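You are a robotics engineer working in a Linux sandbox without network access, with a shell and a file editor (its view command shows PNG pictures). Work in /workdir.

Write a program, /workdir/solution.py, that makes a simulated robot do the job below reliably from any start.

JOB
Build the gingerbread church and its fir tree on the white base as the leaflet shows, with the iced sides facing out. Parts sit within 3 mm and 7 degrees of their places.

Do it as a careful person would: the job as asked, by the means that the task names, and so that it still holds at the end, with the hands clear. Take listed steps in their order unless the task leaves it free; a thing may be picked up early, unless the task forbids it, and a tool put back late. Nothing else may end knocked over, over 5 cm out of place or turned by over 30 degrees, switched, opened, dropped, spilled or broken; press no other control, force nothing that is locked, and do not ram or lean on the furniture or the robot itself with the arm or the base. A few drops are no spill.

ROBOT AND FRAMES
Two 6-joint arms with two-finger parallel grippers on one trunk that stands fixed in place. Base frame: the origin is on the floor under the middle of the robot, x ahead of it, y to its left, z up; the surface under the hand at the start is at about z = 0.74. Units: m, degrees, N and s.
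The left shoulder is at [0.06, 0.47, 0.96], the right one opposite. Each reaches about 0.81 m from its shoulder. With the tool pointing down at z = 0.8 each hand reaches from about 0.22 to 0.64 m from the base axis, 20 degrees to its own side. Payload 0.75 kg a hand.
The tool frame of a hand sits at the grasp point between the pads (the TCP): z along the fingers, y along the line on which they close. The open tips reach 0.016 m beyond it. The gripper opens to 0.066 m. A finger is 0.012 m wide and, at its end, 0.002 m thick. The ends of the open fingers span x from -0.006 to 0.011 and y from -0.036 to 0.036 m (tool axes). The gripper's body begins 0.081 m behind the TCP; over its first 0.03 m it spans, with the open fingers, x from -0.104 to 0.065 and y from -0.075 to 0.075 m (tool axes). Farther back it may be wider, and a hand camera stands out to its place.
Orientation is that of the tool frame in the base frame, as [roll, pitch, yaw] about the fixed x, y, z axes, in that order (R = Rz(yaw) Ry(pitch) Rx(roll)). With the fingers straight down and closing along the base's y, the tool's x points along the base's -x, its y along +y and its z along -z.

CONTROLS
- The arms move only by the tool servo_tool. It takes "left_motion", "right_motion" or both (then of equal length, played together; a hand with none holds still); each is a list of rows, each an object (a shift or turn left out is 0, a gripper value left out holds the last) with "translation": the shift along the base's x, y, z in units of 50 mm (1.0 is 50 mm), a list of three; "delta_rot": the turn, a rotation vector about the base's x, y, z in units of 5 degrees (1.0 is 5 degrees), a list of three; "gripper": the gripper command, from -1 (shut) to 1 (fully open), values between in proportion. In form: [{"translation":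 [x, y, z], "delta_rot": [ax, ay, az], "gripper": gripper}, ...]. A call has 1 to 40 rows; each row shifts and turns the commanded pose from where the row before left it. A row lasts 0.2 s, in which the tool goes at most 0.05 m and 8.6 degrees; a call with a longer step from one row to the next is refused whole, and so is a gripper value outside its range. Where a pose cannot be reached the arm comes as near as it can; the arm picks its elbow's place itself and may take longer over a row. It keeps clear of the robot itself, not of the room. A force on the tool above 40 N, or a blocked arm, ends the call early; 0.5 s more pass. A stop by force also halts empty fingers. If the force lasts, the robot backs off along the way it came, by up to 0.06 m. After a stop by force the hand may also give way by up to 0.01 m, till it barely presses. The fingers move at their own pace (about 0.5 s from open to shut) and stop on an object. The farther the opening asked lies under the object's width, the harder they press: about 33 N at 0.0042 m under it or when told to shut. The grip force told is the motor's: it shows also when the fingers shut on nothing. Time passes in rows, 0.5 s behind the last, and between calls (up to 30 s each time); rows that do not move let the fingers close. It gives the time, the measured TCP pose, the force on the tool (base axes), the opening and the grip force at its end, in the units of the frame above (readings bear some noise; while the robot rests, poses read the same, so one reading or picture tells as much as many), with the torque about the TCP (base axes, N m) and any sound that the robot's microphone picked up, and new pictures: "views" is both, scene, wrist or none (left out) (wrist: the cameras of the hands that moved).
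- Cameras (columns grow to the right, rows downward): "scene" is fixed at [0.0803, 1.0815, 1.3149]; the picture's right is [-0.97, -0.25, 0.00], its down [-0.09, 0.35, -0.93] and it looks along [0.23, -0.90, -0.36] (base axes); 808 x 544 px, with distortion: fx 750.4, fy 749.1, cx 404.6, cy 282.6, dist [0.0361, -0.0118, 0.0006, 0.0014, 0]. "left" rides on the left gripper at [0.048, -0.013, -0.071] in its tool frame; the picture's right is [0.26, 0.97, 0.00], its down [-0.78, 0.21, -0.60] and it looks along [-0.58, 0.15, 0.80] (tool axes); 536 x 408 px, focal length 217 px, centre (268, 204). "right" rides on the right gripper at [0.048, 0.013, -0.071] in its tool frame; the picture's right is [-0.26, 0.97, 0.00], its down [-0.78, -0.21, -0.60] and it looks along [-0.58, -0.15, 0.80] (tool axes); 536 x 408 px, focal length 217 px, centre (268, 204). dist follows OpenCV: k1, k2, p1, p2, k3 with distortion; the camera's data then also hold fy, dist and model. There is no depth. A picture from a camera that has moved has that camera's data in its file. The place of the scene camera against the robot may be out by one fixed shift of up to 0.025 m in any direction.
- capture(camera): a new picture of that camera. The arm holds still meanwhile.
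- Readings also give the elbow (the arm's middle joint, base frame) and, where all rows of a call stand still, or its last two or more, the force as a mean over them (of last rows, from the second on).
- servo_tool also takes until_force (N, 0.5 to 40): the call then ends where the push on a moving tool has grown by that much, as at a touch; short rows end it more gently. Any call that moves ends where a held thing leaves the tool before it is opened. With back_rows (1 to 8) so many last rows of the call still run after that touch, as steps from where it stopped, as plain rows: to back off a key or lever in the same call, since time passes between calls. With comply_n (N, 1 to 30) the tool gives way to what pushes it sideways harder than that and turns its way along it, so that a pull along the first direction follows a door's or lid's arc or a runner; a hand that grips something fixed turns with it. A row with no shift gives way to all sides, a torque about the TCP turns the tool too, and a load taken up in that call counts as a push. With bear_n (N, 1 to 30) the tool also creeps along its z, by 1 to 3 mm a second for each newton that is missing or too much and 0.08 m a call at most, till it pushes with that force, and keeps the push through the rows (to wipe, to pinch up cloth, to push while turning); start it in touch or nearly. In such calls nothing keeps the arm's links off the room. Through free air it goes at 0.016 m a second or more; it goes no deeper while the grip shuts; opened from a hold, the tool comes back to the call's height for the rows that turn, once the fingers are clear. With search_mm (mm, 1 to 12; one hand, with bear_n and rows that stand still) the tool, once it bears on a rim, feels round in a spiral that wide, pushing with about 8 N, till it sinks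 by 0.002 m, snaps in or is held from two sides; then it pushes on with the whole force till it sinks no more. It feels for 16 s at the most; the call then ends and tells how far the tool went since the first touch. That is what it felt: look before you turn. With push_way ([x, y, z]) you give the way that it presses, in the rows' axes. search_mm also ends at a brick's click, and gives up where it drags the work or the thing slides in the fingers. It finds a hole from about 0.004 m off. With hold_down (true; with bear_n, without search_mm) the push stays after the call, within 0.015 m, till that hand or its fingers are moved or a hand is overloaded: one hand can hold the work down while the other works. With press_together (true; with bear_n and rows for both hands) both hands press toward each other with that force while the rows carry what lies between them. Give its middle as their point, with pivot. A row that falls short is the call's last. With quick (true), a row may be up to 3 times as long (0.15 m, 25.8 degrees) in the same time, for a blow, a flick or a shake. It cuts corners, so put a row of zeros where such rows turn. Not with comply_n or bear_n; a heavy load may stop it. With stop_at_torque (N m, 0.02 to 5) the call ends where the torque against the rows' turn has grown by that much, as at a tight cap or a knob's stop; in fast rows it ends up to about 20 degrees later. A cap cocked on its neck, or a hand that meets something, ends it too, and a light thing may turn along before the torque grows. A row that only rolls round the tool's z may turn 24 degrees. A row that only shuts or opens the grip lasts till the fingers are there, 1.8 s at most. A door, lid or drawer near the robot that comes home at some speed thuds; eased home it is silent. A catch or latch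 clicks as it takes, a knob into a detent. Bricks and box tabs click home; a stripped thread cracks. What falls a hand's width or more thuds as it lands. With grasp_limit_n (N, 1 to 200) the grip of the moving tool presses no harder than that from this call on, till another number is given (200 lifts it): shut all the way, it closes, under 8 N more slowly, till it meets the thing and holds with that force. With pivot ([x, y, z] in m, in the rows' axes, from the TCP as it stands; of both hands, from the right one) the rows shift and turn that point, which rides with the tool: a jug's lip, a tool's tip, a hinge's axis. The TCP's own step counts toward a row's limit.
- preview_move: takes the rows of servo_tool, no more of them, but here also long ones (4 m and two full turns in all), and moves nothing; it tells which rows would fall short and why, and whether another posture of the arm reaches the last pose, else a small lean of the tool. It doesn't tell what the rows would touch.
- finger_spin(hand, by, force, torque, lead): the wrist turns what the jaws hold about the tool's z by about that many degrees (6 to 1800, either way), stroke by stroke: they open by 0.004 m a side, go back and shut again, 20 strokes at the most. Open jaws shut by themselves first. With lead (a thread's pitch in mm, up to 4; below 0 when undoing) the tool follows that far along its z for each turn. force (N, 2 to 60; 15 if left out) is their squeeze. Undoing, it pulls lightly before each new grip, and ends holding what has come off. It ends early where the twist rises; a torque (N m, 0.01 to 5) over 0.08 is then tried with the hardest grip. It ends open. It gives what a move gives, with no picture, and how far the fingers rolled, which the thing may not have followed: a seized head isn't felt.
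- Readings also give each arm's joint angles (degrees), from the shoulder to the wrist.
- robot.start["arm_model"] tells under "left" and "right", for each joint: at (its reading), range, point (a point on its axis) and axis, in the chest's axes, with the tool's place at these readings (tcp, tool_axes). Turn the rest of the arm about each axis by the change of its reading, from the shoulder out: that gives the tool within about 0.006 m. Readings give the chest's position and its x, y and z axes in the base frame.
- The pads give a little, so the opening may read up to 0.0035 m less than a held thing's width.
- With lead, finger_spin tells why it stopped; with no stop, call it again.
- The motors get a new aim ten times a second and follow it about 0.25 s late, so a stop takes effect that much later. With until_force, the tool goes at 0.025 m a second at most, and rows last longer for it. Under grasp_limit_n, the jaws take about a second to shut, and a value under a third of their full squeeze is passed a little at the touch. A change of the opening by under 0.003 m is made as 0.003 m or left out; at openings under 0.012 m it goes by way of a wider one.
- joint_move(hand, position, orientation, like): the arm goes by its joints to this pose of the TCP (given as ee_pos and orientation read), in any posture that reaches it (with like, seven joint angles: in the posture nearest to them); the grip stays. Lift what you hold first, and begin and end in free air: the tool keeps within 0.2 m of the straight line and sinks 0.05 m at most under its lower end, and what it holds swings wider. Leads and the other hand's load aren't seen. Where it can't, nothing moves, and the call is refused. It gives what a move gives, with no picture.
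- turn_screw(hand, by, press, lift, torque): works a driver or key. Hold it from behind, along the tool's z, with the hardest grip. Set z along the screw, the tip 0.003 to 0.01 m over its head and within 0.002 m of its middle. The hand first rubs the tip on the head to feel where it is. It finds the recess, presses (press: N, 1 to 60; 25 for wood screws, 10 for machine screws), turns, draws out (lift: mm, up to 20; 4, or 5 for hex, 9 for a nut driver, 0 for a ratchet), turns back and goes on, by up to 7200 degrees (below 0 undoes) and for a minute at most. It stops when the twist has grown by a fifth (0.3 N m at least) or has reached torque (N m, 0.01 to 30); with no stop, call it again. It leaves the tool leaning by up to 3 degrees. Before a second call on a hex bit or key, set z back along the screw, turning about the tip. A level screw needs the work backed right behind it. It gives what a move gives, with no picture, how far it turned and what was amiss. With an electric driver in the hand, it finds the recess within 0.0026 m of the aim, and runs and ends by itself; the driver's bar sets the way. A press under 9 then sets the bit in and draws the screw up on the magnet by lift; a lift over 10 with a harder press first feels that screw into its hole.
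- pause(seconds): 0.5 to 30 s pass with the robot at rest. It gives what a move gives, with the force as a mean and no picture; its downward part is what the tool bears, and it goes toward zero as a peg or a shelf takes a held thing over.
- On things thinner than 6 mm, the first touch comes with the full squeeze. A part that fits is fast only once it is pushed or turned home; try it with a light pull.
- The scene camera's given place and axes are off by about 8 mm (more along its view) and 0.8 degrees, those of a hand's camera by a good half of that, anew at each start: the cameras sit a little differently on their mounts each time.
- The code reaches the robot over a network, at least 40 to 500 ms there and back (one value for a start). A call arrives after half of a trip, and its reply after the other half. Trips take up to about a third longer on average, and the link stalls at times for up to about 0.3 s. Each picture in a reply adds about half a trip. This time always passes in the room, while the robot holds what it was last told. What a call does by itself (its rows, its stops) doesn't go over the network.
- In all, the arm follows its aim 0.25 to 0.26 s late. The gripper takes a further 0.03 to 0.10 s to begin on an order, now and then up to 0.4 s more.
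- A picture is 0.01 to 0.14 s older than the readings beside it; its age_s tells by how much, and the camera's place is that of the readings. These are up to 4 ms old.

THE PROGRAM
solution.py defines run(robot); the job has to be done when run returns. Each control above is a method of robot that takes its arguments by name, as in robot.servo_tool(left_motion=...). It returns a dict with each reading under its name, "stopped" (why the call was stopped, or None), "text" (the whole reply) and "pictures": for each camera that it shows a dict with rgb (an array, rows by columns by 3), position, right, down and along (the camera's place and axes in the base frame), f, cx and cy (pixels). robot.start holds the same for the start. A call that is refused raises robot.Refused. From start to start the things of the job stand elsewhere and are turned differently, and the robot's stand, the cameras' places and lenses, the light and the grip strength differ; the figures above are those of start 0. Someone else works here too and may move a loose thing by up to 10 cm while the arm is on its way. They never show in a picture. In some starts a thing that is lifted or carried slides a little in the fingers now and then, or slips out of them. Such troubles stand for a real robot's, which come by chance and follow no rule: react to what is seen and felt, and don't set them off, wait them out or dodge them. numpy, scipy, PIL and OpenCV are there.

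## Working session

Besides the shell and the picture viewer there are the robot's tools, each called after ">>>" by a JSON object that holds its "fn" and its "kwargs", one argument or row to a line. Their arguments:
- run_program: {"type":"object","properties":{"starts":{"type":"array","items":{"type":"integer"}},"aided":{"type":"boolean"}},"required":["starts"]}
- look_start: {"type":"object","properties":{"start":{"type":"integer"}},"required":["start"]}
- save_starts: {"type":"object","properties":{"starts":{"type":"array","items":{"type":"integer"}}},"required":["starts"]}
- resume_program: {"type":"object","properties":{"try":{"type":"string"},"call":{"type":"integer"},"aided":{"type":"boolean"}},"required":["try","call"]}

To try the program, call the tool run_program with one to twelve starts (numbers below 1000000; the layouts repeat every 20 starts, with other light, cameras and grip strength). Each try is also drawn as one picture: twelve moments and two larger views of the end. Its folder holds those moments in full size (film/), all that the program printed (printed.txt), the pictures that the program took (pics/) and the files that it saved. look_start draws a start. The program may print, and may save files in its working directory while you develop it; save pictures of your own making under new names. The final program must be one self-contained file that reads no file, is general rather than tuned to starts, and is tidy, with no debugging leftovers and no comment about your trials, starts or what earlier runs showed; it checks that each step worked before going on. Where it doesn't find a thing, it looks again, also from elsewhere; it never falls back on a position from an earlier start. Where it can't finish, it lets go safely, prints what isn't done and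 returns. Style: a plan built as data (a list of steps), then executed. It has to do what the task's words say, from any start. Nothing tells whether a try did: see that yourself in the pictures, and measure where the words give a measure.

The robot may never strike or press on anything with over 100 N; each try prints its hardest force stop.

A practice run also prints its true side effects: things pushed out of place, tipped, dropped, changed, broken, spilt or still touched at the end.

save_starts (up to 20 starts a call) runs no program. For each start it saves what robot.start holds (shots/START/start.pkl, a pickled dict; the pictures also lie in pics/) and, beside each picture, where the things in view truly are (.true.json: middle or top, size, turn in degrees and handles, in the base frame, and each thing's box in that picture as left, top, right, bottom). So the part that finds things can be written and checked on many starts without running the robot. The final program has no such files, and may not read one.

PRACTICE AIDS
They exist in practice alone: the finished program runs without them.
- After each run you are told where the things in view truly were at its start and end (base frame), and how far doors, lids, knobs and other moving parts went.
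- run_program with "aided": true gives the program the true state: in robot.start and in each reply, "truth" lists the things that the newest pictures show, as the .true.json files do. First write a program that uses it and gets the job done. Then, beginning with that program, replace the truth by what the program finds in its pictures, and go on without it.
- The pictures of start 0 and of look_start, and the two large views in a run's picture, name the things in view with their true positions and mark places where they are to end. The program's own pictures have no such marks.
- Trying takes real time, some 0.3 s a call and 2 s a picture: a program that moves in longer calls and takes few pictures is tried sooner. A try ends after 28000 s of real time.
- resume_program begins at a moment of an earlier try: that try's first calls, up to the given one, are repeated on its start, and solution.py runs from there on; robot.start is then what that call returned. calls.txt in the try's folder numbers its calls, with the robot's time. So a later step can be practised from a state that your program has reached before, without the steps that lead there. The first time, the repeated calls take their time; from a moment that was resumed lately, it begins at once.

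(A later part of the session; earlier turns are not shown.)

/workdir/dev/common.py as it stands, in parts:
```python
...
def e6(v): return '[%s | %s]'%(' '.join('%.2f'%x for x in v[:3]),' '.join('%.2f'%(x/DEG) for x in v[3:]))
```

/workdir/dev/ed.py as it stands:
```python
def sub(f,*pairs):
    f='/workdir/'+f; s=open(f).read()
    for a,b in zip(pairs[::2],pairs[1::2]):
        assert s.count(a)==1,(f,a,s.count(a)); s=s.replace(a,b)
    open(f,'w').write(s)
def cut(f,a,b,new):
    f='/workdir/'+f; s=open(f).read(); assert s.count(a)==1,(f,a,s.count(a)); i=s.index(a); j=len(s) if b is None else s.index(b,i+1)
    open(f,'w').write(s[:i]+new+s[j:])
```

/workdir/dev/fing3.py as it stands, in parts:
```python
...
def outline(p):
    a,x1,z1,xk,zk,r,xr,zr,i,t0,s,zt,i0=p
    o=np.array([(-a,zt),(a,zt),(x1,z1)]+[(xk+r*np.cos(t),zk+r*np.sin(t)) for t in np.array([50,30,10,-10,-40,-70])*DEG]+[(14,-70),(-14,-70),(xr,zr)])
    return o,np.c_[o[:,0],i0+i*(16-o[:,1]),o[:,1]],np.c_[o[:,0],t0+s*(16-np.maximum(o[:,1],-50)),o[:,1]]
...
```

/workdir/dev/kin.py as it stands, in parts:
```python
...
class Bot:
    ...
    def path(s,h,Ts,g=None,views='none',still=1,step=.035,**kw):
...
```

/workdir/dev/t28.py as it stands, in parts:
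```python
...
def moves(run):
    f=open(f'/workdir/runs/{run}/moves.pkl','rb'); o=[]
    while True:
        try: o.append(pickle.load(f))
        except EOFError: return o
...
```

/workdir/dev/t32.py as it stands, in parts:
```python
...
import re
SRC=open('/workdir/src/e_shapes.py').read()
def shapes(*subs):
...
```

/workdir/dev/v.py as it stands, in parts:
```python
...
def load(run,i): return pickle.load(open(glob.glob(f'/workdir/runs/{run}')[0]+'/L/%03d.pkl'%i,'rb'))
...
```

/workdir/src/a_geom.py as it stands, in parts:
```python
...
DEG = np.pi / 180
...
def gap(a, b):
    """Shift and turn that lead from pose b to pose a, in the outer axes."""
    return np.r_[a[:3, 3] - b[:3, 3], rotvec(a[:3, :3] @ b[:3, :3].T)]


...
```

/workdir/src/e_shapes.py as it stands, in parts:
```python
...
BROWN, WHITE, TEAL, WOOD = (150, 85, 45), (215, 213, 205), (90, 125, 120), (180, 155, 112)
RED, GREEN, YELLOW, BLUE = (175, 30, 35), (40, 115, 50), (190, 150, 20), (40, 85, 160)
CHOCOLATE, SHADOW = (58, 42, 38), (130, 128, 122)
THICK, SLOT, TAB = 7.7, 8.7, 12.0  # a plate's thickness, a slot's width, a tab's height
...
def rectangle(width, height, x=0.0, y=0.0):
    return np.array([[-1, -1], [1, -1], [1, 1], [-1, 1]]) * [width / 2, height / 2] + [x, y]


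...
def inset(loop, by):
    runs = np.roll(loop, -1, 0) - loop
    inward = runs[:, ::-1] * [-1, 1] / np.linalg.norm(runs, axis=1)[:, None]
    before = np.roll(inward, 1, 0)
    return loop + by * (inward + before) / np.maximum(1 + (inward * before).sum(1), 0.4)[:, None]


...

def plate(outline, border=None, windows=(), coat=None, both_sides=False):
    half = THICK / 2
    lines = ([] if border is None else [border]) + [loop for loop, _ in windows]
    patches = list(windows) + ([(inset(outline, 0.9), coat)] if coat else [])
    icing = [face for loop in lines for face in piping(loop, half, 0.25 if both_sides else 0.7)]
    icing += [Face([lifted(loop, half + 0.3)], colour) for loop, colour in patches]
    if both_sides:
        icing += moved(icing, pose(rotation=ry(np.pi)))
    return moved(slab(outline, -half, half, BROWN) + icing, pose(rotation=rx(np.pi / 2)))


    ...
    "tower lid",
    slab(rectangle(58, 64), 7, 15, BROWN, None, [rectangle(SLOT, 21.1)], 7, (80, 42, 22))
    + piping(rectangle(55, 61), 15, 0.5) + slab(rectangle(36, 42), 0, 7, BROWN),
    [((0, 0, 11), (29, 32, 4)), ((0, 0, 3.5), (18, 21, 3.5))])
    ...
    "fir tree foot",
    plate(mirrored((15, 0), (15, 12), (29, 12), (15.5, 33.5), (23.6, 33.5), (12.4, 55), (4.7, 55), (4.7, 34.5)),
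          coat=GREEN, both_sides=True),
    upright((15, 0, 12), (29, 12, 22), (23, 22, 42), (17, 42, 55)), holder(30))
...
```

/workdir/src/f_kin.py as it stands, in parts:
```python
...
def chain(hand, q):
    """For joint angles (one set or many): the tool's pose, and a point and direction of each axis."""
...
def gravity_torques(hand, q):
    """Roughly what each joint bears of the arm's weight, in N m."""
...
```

View /tmp/m.png

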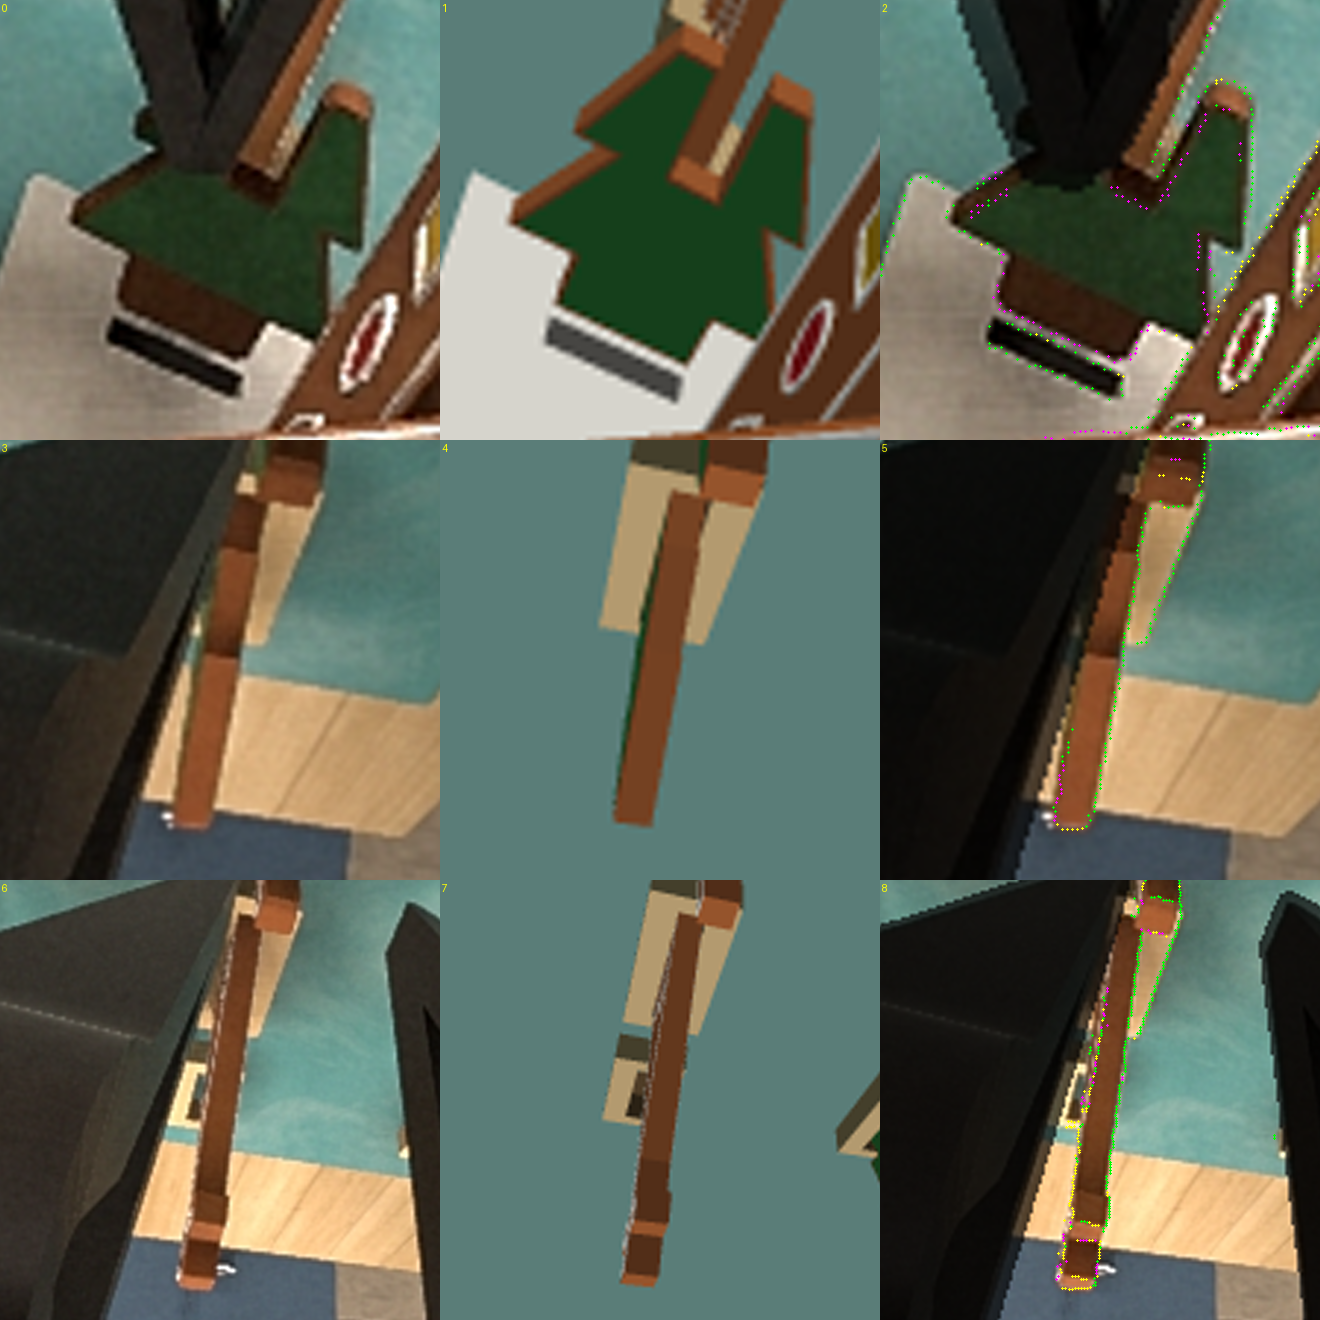

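```bash
cd /workdir/dev && python3 - <<'E'
from ed import *
sub('src/e_shapes.py','rectangle(58, 64), 7, 15, BROWN, None, [rectangle(SLOT, 21.1)], 7, (80, 42, 22))','rectangle(57.5, 63.5), 7, 15, BROWN, None, [rectangle(SLOT, 21.1)], 7, (105, 60, 38))','(55, 61)','(55.4, 61.4)',
'CHOCOLATE, SHADOW = (58, 42, 38), (130, 128, 122)','CHOCOLATE, SHADOW, FIR = (58, 42, 38), (130, 128, 122), (58, 102, 58)',
'windows=(), coat=None, both','windows=(), green_above=None, both',
'''    patches = list(windows) + ([(inset(outline, 0.9), coat)] if coat else [])
''','''    patches = windows if green_above is None else [(inset(outline[outline[:, 1] >= green_above], 0.8), FIR)]
''','''(4.7, 34.5)),
          coat=GREEN''','''(4.7, 34.5)),
          green_above=TAB''','coat=GREEN','green_above=0')
E
cat > t39.py <<'E'
from harness import *
f=open(f'/workdir/runs/{sys.argv[1]}/moves.pkl','rb'); M=[]
while 1:
    try: M.append(pickle.load(f))
    except EOFError: break
last=None
for n,h,k,pace,t,wanted,q,aim,lead_,slack,F,tm in M:
    if h=='right' and k and not t and int(sys.argv[2])<n<int(sys.argv[3]):
        g=gap(chain(h,aim-lead_)[0],chain(h,q)[0]); print(n,k,pace,e6(g),'miss',np.round((wanted-q)/DEG,1),'mm',np.round(gap(chain(h,wanted)[0],chain(h,q)[0])[:3],1))
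E
python3 t39.py 015_start13 0 72; grep -n "" ../runs/015_start13/calls.txt | sed -n '8,12p' | cut -c1-250
```

```text
2 1 1.0 [4.32 2.90 8.59 | 1.05 -1.04 0.17] miss [-0.2 -0.6 -0.5  1.5 -0.  -1.6] mm [4.3 2.9 8.6]
3 1 1.0 [4.41 2.72 8.30 | 0.88 -0.63 0.42] miss [-0.1  0.1 -0.7 -0.6  0.9  0.6] mm [0.9 0.6 1.8]
4 1 1.0 [0.68 -0.31 -3.69 | -0.67 0.70 -0.09] miss [ 0.7  1.   1.  -1.4 -0.6  1.5] mm [ 0.4 -2.2 -8.1]
8 1 1.0 [4.59 -0.88 9.42 | 0.92 -1.19 -0.39] miss [-0.8 -0.8 -0.9  1.2  0.3 -0.5] mm [ 5.1 -3.2 12.3]
9 3 0.4 [4.87 0.57 8.07 | 0.71 -1.18 0.05] miss [ 0.  -0.2 -0.1  0.1 -0.1 -0.4] mm [1.2 0.7 1.9]
10 1 0.1 [2.98 1.24 6.88 | 0.63 -0.87 0.35] miss [ 0.1 -0.1  0.3 -0.  -0.  -0.3] mm [-1.4  0.9 -0.5]
11 1 0.1 [4.53 0.98 9.36 | 0.62 -1.16 0.46] miss [ 0.  -0.1 -0.2 -0.   0.1 -0.2] mm [1.  0.1 2.3]
12 1 0.1 [4.90 -0.77 10.19 | 0.91 -1.24 0.18] miss [-0.3 -0.1 -0.2  0.3  0.1 -0.3] mm [ 1.  -1.7  2.2]
14 2 0.2 [3.64 -0.73 11.47 | 0.55 -1.42 -0.12] miss [-0.1 -0.5  0.3 -0.2 -0.2  0.4] mm [-0.1 -1.2  2.7]
15 3 1.0 [2.81 1.65 13.05 | 1.80 -2.05 0.39] miss [ 0.2 -1.5  2.5 -1.  -2.6  0.7] mm [0.9 0.2 2.8]
17 3 0.35 [1.89 2.99 12.14 | 1.86 -2.03 0.21] miss [ 0.2 -0.2  0.6 -0.2 -0.6  0.5] mm [-1.   1.1 -0.6]
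19 1 0.08 [2.62 2.44 11.53 | 1.78 -2.21 0.06] miss [ 0.  -0.   0.3 -0.3 -0.3  0.4] mm [ 0.4 -0.3 -0.8]
27 2 0.4 [1.58 2.26 13.47 | 1.93 -2.11 0.05] miss [ 0.  -0.3  0.2  0.1  0.   0.1] mm [-0.6  0.   1.9]
29 3 1.0 [5.31 0.72 9.70 | 1.42 -1.39 -0.36] miss [-0.5  1.6 -2.9  1.2  2.2 -0.8] mm [ 3.1  0.1 -1.1]
30 3 0.4 [4.74 0.29 9.32 | 1.35 -1.34 0.20] miss [-0.1 -0.   0.2  0.2  0.  -0.7] mm [-0.8 -0.6 -0.6]
31 1 0.1 [3.92 0.27 9.93 | 0.96 -1.19 0.31] miss [ 0.1 -0.   0.  -0.3  0.3 -0.1] mm [-1.1 -0.2  0.5]
33 2 0.2 [3.21 -0.43 11.32 | 1.27 -1.06 0.11] miss [-0.1 -0.2 -0.   0.2  0.3 -0.1] mm [-0.7 -0.7  1.6]
34 3 1.0 [1.61 2.32 9.85 | 0.49 -0.84 0.07] miss [ 0.5  0.3 -0.5 -0.8  0.8  0.8] mm [-1.5  1.7 -0.3]
36 3 0.35 [3.50 0.69 9.22 | 0.35 -0.93 0.03] miss [-0.   0.2 -0.2 -0.4  0.2  0.2] mm [ 1.  -1.3 -0.7]
38 1 0.08 [3.11 1.91 9.92 | 0.40 -1.11 -0.17] miss [ 0.2 -0.1  0.  -0.2 -0.   0.5] mm [-0.2  0.6  0.5]
46 2 0.4 [2.28 1.64 9.61 | 0.51 -0.68 0.20] miss [-0.   0.1 -0.2  0.3  0.3 -0.4] mm [-0.5  0.2 -0.2]
48 3 1.0 [3.61 -0.50 5.89 | -0.33 -2.05 0.52] miss [ 0.1 -0.4  1.4 -1.  -1.9  0.6] mm [-0.6 -0.9 -2.4]
49 3 0.4 [4.62 -0.58 4.97 | -0.50 -2.01 0.24] miss [ 0.1  0.2  0.1 -0.6 -0.4  0.8] mm [ 0.3 -0.7 -1.6]
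50 1 0.1 [5.36 0.01 5.42 | -0.44 -2.27 0.39] miss [ 0.1 -0.   0.1 -0.2 -0.4  0.3] mm [ 0.8  0.3 -0.1]
52 2 0.2 [4.23 -0.41 5.37 | -0.55 -2.04 0.07] miss [ 0.   0.  -0.  -0.   0.2  0.2] mm [-0.5  0.  -0.1]
53 3 1.0 [1.67 -0.06 8.70 | 1.75 -1.53 0.11] miss [-0.5 -1.2  1.8  2.  -1.2 -1.6] mm [-2.6 -0.4  1.6]
55 4 0.35 [1.75 3.36 11.22 | 1.93 -1.37 0.51] miss [ 0.1  0.1 -0.8  0.7  0.6 -0.8] mm [-0.6  3.4  2.4]
57 5 0.35 [3.06 1.12 11.04 | 1.75 -0.67 0.39] miss [-0.3  0.6 -1.2  0.5  1.4 -0.5] mm [ 0.6 -1.5  0.5]
59 1 0.08 [4.11 1.70 11.19 | 2.03 -0.70 0.52] miss [-0.2  0.3 -0.7  0.4  0.5 -0.4] mm [1.1 0.1 0.3]
66 2 0.4 [2.56 0.83 12.59 | 1.84 -1.01 -0.12] miss [ 0.1 -0.5  0.6 -0.3 -0.3  0.7] mm [-0.8 -0.7  1.5]
68 3 1.0 [3.92 1.08 6.22 | 1.15 -1.15 0.28] miss [ 0.1  0.6 -0.5 -0.5  0.1  0.1] mm [ 2.1  0.1 -2.1]
69 3 0.4 [4.36 2.34 6.68 | 1.27 -1.11 0.17] miss [ 0.1  0.3 -0.3 -0.   0.1  0. ] mm [ 0.7  1.2 -0.5]
70 1 0.1 [4.53 1.68 7.09 | 1.20 -1.12 0.07] miss [ 0.   0.1 -0.2 -0.1  0.1  0.1] mm [ 0.5 -0.1  0.2]
8:8 33.4 s servo_tool
9:9 35.9 s servo_tool
10:10 37.3 s servo_tool
11:11 38.3 s servo_tool
12:12 39.1 s servo_tool
```

```bash
cd /workdir/dev && python3 t39.py 015_start13 72 400 | grep " 1.0 "; python3 t39.py 015_start13 215 252; sed -n '/STEP 8/,$p' ../runs/015_start20/out.txt | head -12 | cut -c1-400
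```

```text
73 3 1.0 [3.90 1.55 7.83 | 1.73 -0.90 -0.21] miss [-0.  -0.1  0.1 -0.2 -0.4  0.6] mm [ 1.1 -0.3 -0.1]
87 1 1.0 [0.34 -0.23 -2.54 | -0.48 0.61 0.19] miss [ 0.7  1.6  0.1 -1.4  0.8  0.7] mm [-0.6 -2.6 -5.6]
93 1 1.0 [0.25 2.83 8.36 | 1.17 -0.62 -0.38] miss [ 0.  -0.5 -0.9 -0.5  0.2  0.8] mm [ 1.8  2.  10.1]
101 3 1.0 [0.51 2.16 13.66 | 1.26 -0.30 -0.22] miss [-0.  -0.7 -0.1  1.1 -0.3 -0.9] mm [ 0.5 -1.1  4.8]
123 3 1.0 [0.48 0.58 -2.66 | -0.35 0.77 0.23] miss [ 0.3  1.4  1.  -1.3 -0.   0.6] mm [-1.  -3.5 -9.5]
131 3 1.0 [-0.32 -0.50 10.33 | 0.87 -0.38 -0.14] miss [-0.3 -1.1 -0.4 -0.3  0.3  0.1] mm [ 3.4 -2.2 12.7]
141 1 1.0 [2.15 0.14 13.73 | 1.11 -0.46 -0.58] miss [-0.4 -0.1 -0.5  0.8  0.1 -0.6] mm [ 2.  -0.8  3.2]
155 1 1.0 [0.76 0.29 -3.24 | -0.34 0.81 -0.02] miss [ 0.4  1.6  1.1 -0.6 -0.7  0.4] mm [  1.   -0.8 -11.3]
161 3 1.0 [-1.16 0.51 8.56 | 0.93 -0.46 -0.27] miss [ 0.  -0.9 -0.2 -0.2 -0.   0.3] mm [ 0.7 -0.4  8.9]
171 3 1.0 [3.83 1.62 18.14 | 1.08 -2.14 -0.59] miss [ 0.1 -1.3  1.2 -0.1 -1.7  0. ] mm [2.5 1.9 9. ]
197 1 1.0 [-0.94 -0.22 -3.35 | -0.32 0.83 -0.56] miss [0.1 2.  0.3 0.2 0.9 0.5] mm [-1.1  1.  -8.3]
206 3 1.0 [0.32 4.12 9.07 | 1.60 -1.74 0.56] miss [ 0.1 -0.5  0.1 -2.7  0.4  2.3] mm [2.6 2.9 8.4]
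219 3 1.0 [1.87 4.03 8.85 | 1.12 0.25 -0.53] miss [-0.5 -0.3 -1.1  3.5 -0.3 -3. ] mm [3.  0.  2.4]
224 3 1.0 [4.17 2.10 13.60 | 0.59 -1.13 0.07] miss [ 0.1  0.4 -0.8 -1.3  0.8  1.1] mm [ 1.9 -2.5 -0.2]
237 3 1.0 [4.18 2.29 6.01 | 0.68 -0.73 -0.39] miss [-0.2  0.2  0.4  0.2 -0.4  0.1] mm [-1.  -1.7 -3.4]
242 3 1.0 [3.15 2.73 10.47 | 0.76 -1.03 -0.08] miss [ 0.1 -0.4  0.2 -0.3 -0.4  0.1] mm [-0.   1.3  2.9]
254 3 1.0 [4.65 -1.03 1.50 | -0.24 -1.62 0.43] miss [ 0.1  0.2  1.2 -1.6 -1.8  1.3] mm [-1.1 -2.3 -4.4]
261 3 1.0 [3.04 2.66 10.55 | 1.98 -1.00 -0.06] miss [-0.7 -1.1  0.1  3.3 -0.2 -2.7] mm [-1.1  4.4 10.7]
272 3 1.0 [4.44 -0.39 3.27 | -0.40 -1.17 0.38] miss [ 0.6  0.9 -0.4 -1.7  0.3  1. ] mm [ 1.9 -1.2 -2.8]
277 3 1.0 [1.90 0.44 14.12 | 1.52 -2.29 0.66] miss [ 0.  -2.   2.8 -0.7 -2.7  0.4] mm [0.  0.2 7. ]
288 1 1.0 [1.74 -1.84 -2.49 | -0.21 0.78 -0.43] miss [-0.4  2.9 -1.8  1.1  2.  -1.3] mm [ 3.4  2.7 -0.7]
295 1 1.0 [3.54 0.47 7.25 | 1.30 -0.73 0.35] miss [-0.1 -0.4 -1.   0.8  1.7 -0.9] mm [ 3.6  4.2 12.5]
309 1 1.0 [1.62 -1.65 -2.76 | -0.50 0.70 0.05] miss [ 0.3  0.9  0.4 -0.6 -0.9  0.3] mm [ 2.9 -0.9 -5. ]
316 1 1.0 [3.16 -0.35 9.69 | 2.08 0.07 -0.31] miss [-0.6 -1.4  0.4  2.1 -0.1 -1.4] mm [ 1.8  0.  15.2]
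318 1 1.0 [1.29 -2.66 -2.91 | -0.49 0.95 0.16] miss [ 0.2  1.4 -0.2 -1.7  0.   0.7] mm [ 3.  -5.1 -2.9]
219 3 1.0 [1.87 4.03 8.85 | 1.12 0.25 -0.53] miss [-0.5 -0.3 -1.1  3.5 -0.3 -3. ] mm [3.  0.  2.4]
220 3 0.4 [1.61 4.47 8.75 | 1.05 0.14 -0.36] miss [-0.   0.  -0.2  0.5 -0.1 -0.5] mm [-0.1  0.1 -0.1]
221 1 0.1 [1.39 4.45 9.48 | 0.83 0.28 -0.06] miss [-0.1 -0.2  0.   0.4 -0.3 -0.8] mm [-0.2 -0.   0.7]
223 2 0.2 [1.73 4.75 11.09 | 0.89 -0.04 -0.16] miss [ 0.  -0.  -0.2  0.1  0.3 -0.3] mm [0.5 0.7 1.8]
224 3 1.0 [4.17 2.10 13.60 | 0.59 -1.13 0.07] miss [ 0.1  0.4 -0.8 -1.3  0.8  1.1] mm [ 1.9 -2.5 -0.2]
226 3 0.35 [3.90 2.58 14.39 | 0.88 -1.10 -0.07] miss [ 0.  -0.2  0.1 -0.1  0.   0.4] mm [-0.3 -0.6  1. ]
228 1 0.08 [4.18 2.66 14.71 | 0.64 -1.38 0.20] miss [ 0.1 -0.1  0.2 -0.4 -0.1  0.1] mm [-0.1 -0.3  0.7]
235 3 0.4 [2.73 0.62 11.49 | 0.35 -0.82 -0.24] miss [-0.   0.2  0.1 -0.2  0.3  0.4] mm [-0.9 -1.8 -2.8]
237 3 1.0 [4.18 2.29 6.01 | 0.68 -0.73 -0.39] miss [-0.2  0.2  0.4  0.2 -0.4  0.1] mm [-1.  -1.7 -3.4]
238 3 0.4 [4.27 3.45 5.05 | 0.62 -0.31 -0.08] miss [-0.1  0.4 -0.1  0.4  0.1 -0.4] mm [-1.  -0.4 -2.4]
239 1 0.1 [5.17 3.36 5.95 | 0.40 -0.56 -0.16] miss [ 0.   0.1 -0.2 -0.2  0.2  0.2] mm [ 0.4 -0.3 -0.1]
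241 2 0.2 [3.29 2.68 5.04 | 0.25 -0.29 -0.03] miss [ 0.1  0.2  0.1 -0.   0.2 -0. ] mm [-1.4 -0.5 -1.2]
242 3 1.0 [3.15 2.73 10.47 | 0.76 -1.03 -0.08] miss [ 0.1 -0.4  0.2 -0.3 -0.4  0.1] mm [-0.   1.3  2.9]
244 3 0.35 [4.63 1.37 11.64 | 0.73 -0.73 -0.11] miss [-0.3 -0.3 -0.1  0.4  0.  -0.7] mm [ 1.2 -0.8  2.7]
246 1 0.08 [3.91 1.54 10.05 | 0.50 -0.96 -0.24] miss [ 0.1  0.   0.1 -0.4  0.   0.4] mm [-0.3 -0.2 -0.4]
207 STEP 8 roof
207 transfer 1.6 roof right [ 0.  0. 18.] t40
209 #66 r t499/970 roof 3049 0.50 28589 0.96 | 0.64 0.41 0.50 [-0.35 0.00 -0.03 | 0.23 0.03 -0.10]
210 #67 r t501/974 roof 3094 0.46 28410 0.96 | 0.60 0.46 0.47 [-0.05 0.09 -0.04 | 0.00 0.01 -0.05]
210 grasp [-19.09 -23.58 36.47 | 2.00 -1.22 1.29]
214 shut 3.00 16.80 0.10
216 shut 3.50 16.80 0.10
218 shut 4.00 15.80 0.00
220 shut 4.50 15.80 0.10
221 TROUBLE the roof was not between the fingers
221 STEP 9 roof
221 transfer 0.4 roof right [ 0.  0. 18.] t10
```

```bash
cd /workdir/dev && python3 t39.py 015_start20 205 240; tail -15 ../runs/015_start20/out.txt | cut -c1-420; cat > t40.py <<'E'
from harness import *
for run in ['015_start13','015_start20','013_start20','012_start0']:
  f=open(f'/workdir/runs/{run}/moves.pkl','rb') if os.path.exists(f'/workdir/runs/{run}/moves.pkl') else None; M=[]
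  while f:
    try: M.append(pickle.load(f))
    except EOFError: break
  for H in SIDE:
    A=[];b=[]
    for n,h,k,pace,t,wanted,q,aim,lead_,slack,F,tm in M:
        if h==H and k and not t and (n<207 or '13' in run[4:]):
            g=gap(chain(h,aim-lead_)[0],chain(h,q)[0]); T,p,ax=chain(h,q); J=np.c_[np.cross(ax,T[:3,3]-p),ax].T; W=np.array([1,1,1,150,150,150])
            A.append(np.c_[J*gravity_torques(h,q)*DEG,np.eye(6)]*W[:,None]); b.append(g*W)
    if not A: continue
    A=np.vstack(A); b=np.concatenate(b); x=np.linalg.lstsq(A,b,rcond=1e-6)[0]; print(run,H,x[:6],e6(x[6:]),(A@x-b).reshape(-1,6).std(0),b.reshape(-1,6).std(0))
E
python3 t40.py
```

```text
209 3 1.0 [-11.61 27.30 -19.57 | -2.28 -0.42 1.06] miss [ 0.9  3.8 -7.1  6.6  3.7 -6.2] mm [-5.9 16.8 -7. ]
210 4 0.4 [6.40 43.86 -57.11 | -4.08 0.61 0.09] miss [ -1.6   9.1 -10.9   4.3   1.5  -5.6] mm [ 18.6  23.2 -35.9]
211 3 0.1 [19.49 53.48 -86.07 | -5.36 1.66 -0.68] miss [ -1.9   9.2 -11.1   4.2   1.3  -5.5] mm [ 20.7  23.6 -35.7]
212 3 0.1 [31.17 60.33 -118.37 | -6.83 3.22 -1.10] miss [ -1.9   9.2 -11.2   4.7   1.2  -6.2] mm [ 19.9  24.3 -36.1]
213 3 0.1 [41.53 63.84 -147.25 | -8.05 4.58 -1.39] miss [ -1.9   9.3 -11.5   4.9   1.4  -6.5] mm [ 20.5  25.1 -35. ]
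222 3 1.0 [43.17 59.26 -154.13 | -7.08 2.85 7.20] miss [  5.5   3.7   4.1 -19.1   0.4  19.1] mm [-20.1 -44.  -56.3]
223 7 0.4 [46.12 62.60 -154.57 | -7.26 4.36 5.14] miss [ 0.7  3.8 -4.6 -4.6  4.4  5.9] mm [  7.7  -1.  -10.3]
224 1 0.1 [45.84 62.57 -152.91 | -7.27 4.65 4.37] miss [ 0.   1.5 -3.4 -0.6  3.   1.4] mm [6.1 6.1 1.7]
225 1 0.1 [46.22 62.70 -152.30 | -7.31 5.04 4.29] miss [-0.2  0.9 -2.3  0.2  2.   0. ] mm [4.2 4.9 2.1]
226 1 0.1 [45.67 62.35 -152.39 | -7.43 5.17 4.39] miss [-0.   0.6 -1.6  0.1  1.4  0. ] mm [2.4 3.4 1.3]
228 2 0.2 [41.67 59.74 -154.33 | -7.43 4.99 4.85] miss [ 0.3 -0.8  3.5  0.1 -2.5 -0.5] mm [-9.5 -8.5 -8.3]
229 3 1.0 [44.76 62.70 -147.65 | -7.77 4.22 -1.56] miss [-1.4 -2.5  3.8  4.7 -2.5 -3.9] mm [ -9.3 -11.5  -5.3]
231 3 0.35 [43.19 59.28 -152.50 | -8.68 4.98 -0.62] miss [-0.3 -0.5  0.8  2.5  0.2 -2.6] mm [-6.2 -3.4 -3.3]
233 2 0.08 [43.11 62.04 -149.19 | -8.07 5.08 0.22] miss [ 0.3  2.3 -5.4 -0.5  3.3  0.2] mm [ 9.6 11.7  7.8]
234 1 0.08 [45.44 61.18 -148.58 | -7.85 4.65 0.24] miss [-0.2  1.4 -3.4 -0.4  1.5 -0.4] mm [9.5 6.8 5.1]
235 1 0.08 [45.21 61.63 -147.90 | -7.91 4.63 0.11] miss [ 0.   1.1 -2.8 -0.2  1.5 -0.3] mm [5.8 5.9 4.1]
236 1 0.08 [45.91 60.94 -146.76 | -8.00 4.77 0.02] miss [-0.1  0.9 -2.4  0.1  1.5 -0.6] mm [5.2 4.  4. ]
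282 transfer 5.2 spire foot left [10.  0. 44.] t20 -> right [ 0.  0. 23.] t50 at [220.   0. 963.]
284 #85 l t684/1293 spire foot 291 0.55 1833 0.98 | 0.01 -0.03 0.39 0.55 0.00 [0.02 -0.01 0.06 | -0.01 -0.01 0.01]
285 #86 l t688/1298 spire foot 507 0.53 3364 0.99 | 0.52 0.50 0.44 0.53 [-1.47 -0.44 -0.45 | -0.19 1.47 0.45]
285 grasp [0.88 -0.80 -0.95 | -1.97 -1.73 -1.61]
288 shut 3.00 6.50 26.90
289 #87 l t695/1311 spire foot 302 0.44 2325 0.98 | 0.51 0.51 0.44 0.48 [-2.18 0.41 1.98 | 2.32 5.24 1.25]
290 #88 l t702/1323 spire foot 337 0.32 2182 0.97 | 0.13 -0.04 0.33 0.26 0.32 [0.66 -0.09 -1.68 | 0.27 -1.03 0.62]
291 #89 r t705/1330 spire foot 52 0.33 229 0.89 | 0.37 0.33 0.29 0.33 0.35 [0.75 -0.03 -1.10 | -0.07 -1.34 0.23]
293 #90 r t710/1338 spire foot 54 0.63 216 0.94 | 0.43 0.39 0.63 0.33 [0.49 -0.02 -0.59 | 0.03 -0.52 0.26]
293 grasp [115.60 -370.93 146.42 | 30.08 -63.60 63.40]
303 shut 3.00 5.30 0.00
305 shut 3.50 4.40 0.10
307 shut 4.00 4.80 0.00
309 shut 4.50 3.60 0.00
310 TROUBLE the spire foot was not between the fingers
015_start13 left [ 0.   -0.17 -0.08 -0.84 -0.98  0.  ] [-0.84 1.52 -13.79 | 0.27 0.33 -0.12] [1.   0.81 1.62 2.31 2.48 1.78] [1.4  1.49 6.52 3.12 3.23 1.81]
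015_start13 right [ 0.   -0.18 -0.07 -0.53 -0.25  0.  ] [0.33 -0.22 -4.26 | -0.05 0.24 -0.08] [0.96 0.89 1.24 1.56 1.54 0.82] [1.68 1.46 4.85 1.97 2.   0.81]
015_start20 left [ 0.   -0.07 -0.42  0.29 -4.81 -0.  ] [-21.95 -15.49 -26.66 | -0.04 -1.13 -3.37] [6.5  6.9  4.31 2.6  7.34 4.86] [5.55 7.09 4.97 4.22 8.44 5.25]
015_start20 right [ 0.   -0.17 -0.11 -1.3   5.62  0.  ] [-1.01 0.31 -7.94 | 0.46 0.13 0.01] [1.34 2.09 2.42 2.1  2.21 1.05] [1.8  3.07 5.   2.24 2.22 1.52]
013_start20 left [ 0.   -0.18 -0.02 -1.08  0.19  0.  ] [-1.20 -0.16 -11.81 | 0.12 -0.55 0.31] [2.26 1.49 1.59 2.16 2.03 1.65] [2.63 1.83 4.1  2.23 2.21 1.7 ]
013_start20 right [ 0.   -0.18  0.03  0.87  0.4   0.  ] [0.66 0.21 -5.44 | 0.27 -0.27 -0.05] [1.02 1.09 1.31 2.23 1.65 0.61] [1.04 1.25 4.02 2.13 1.91 0.61]
```

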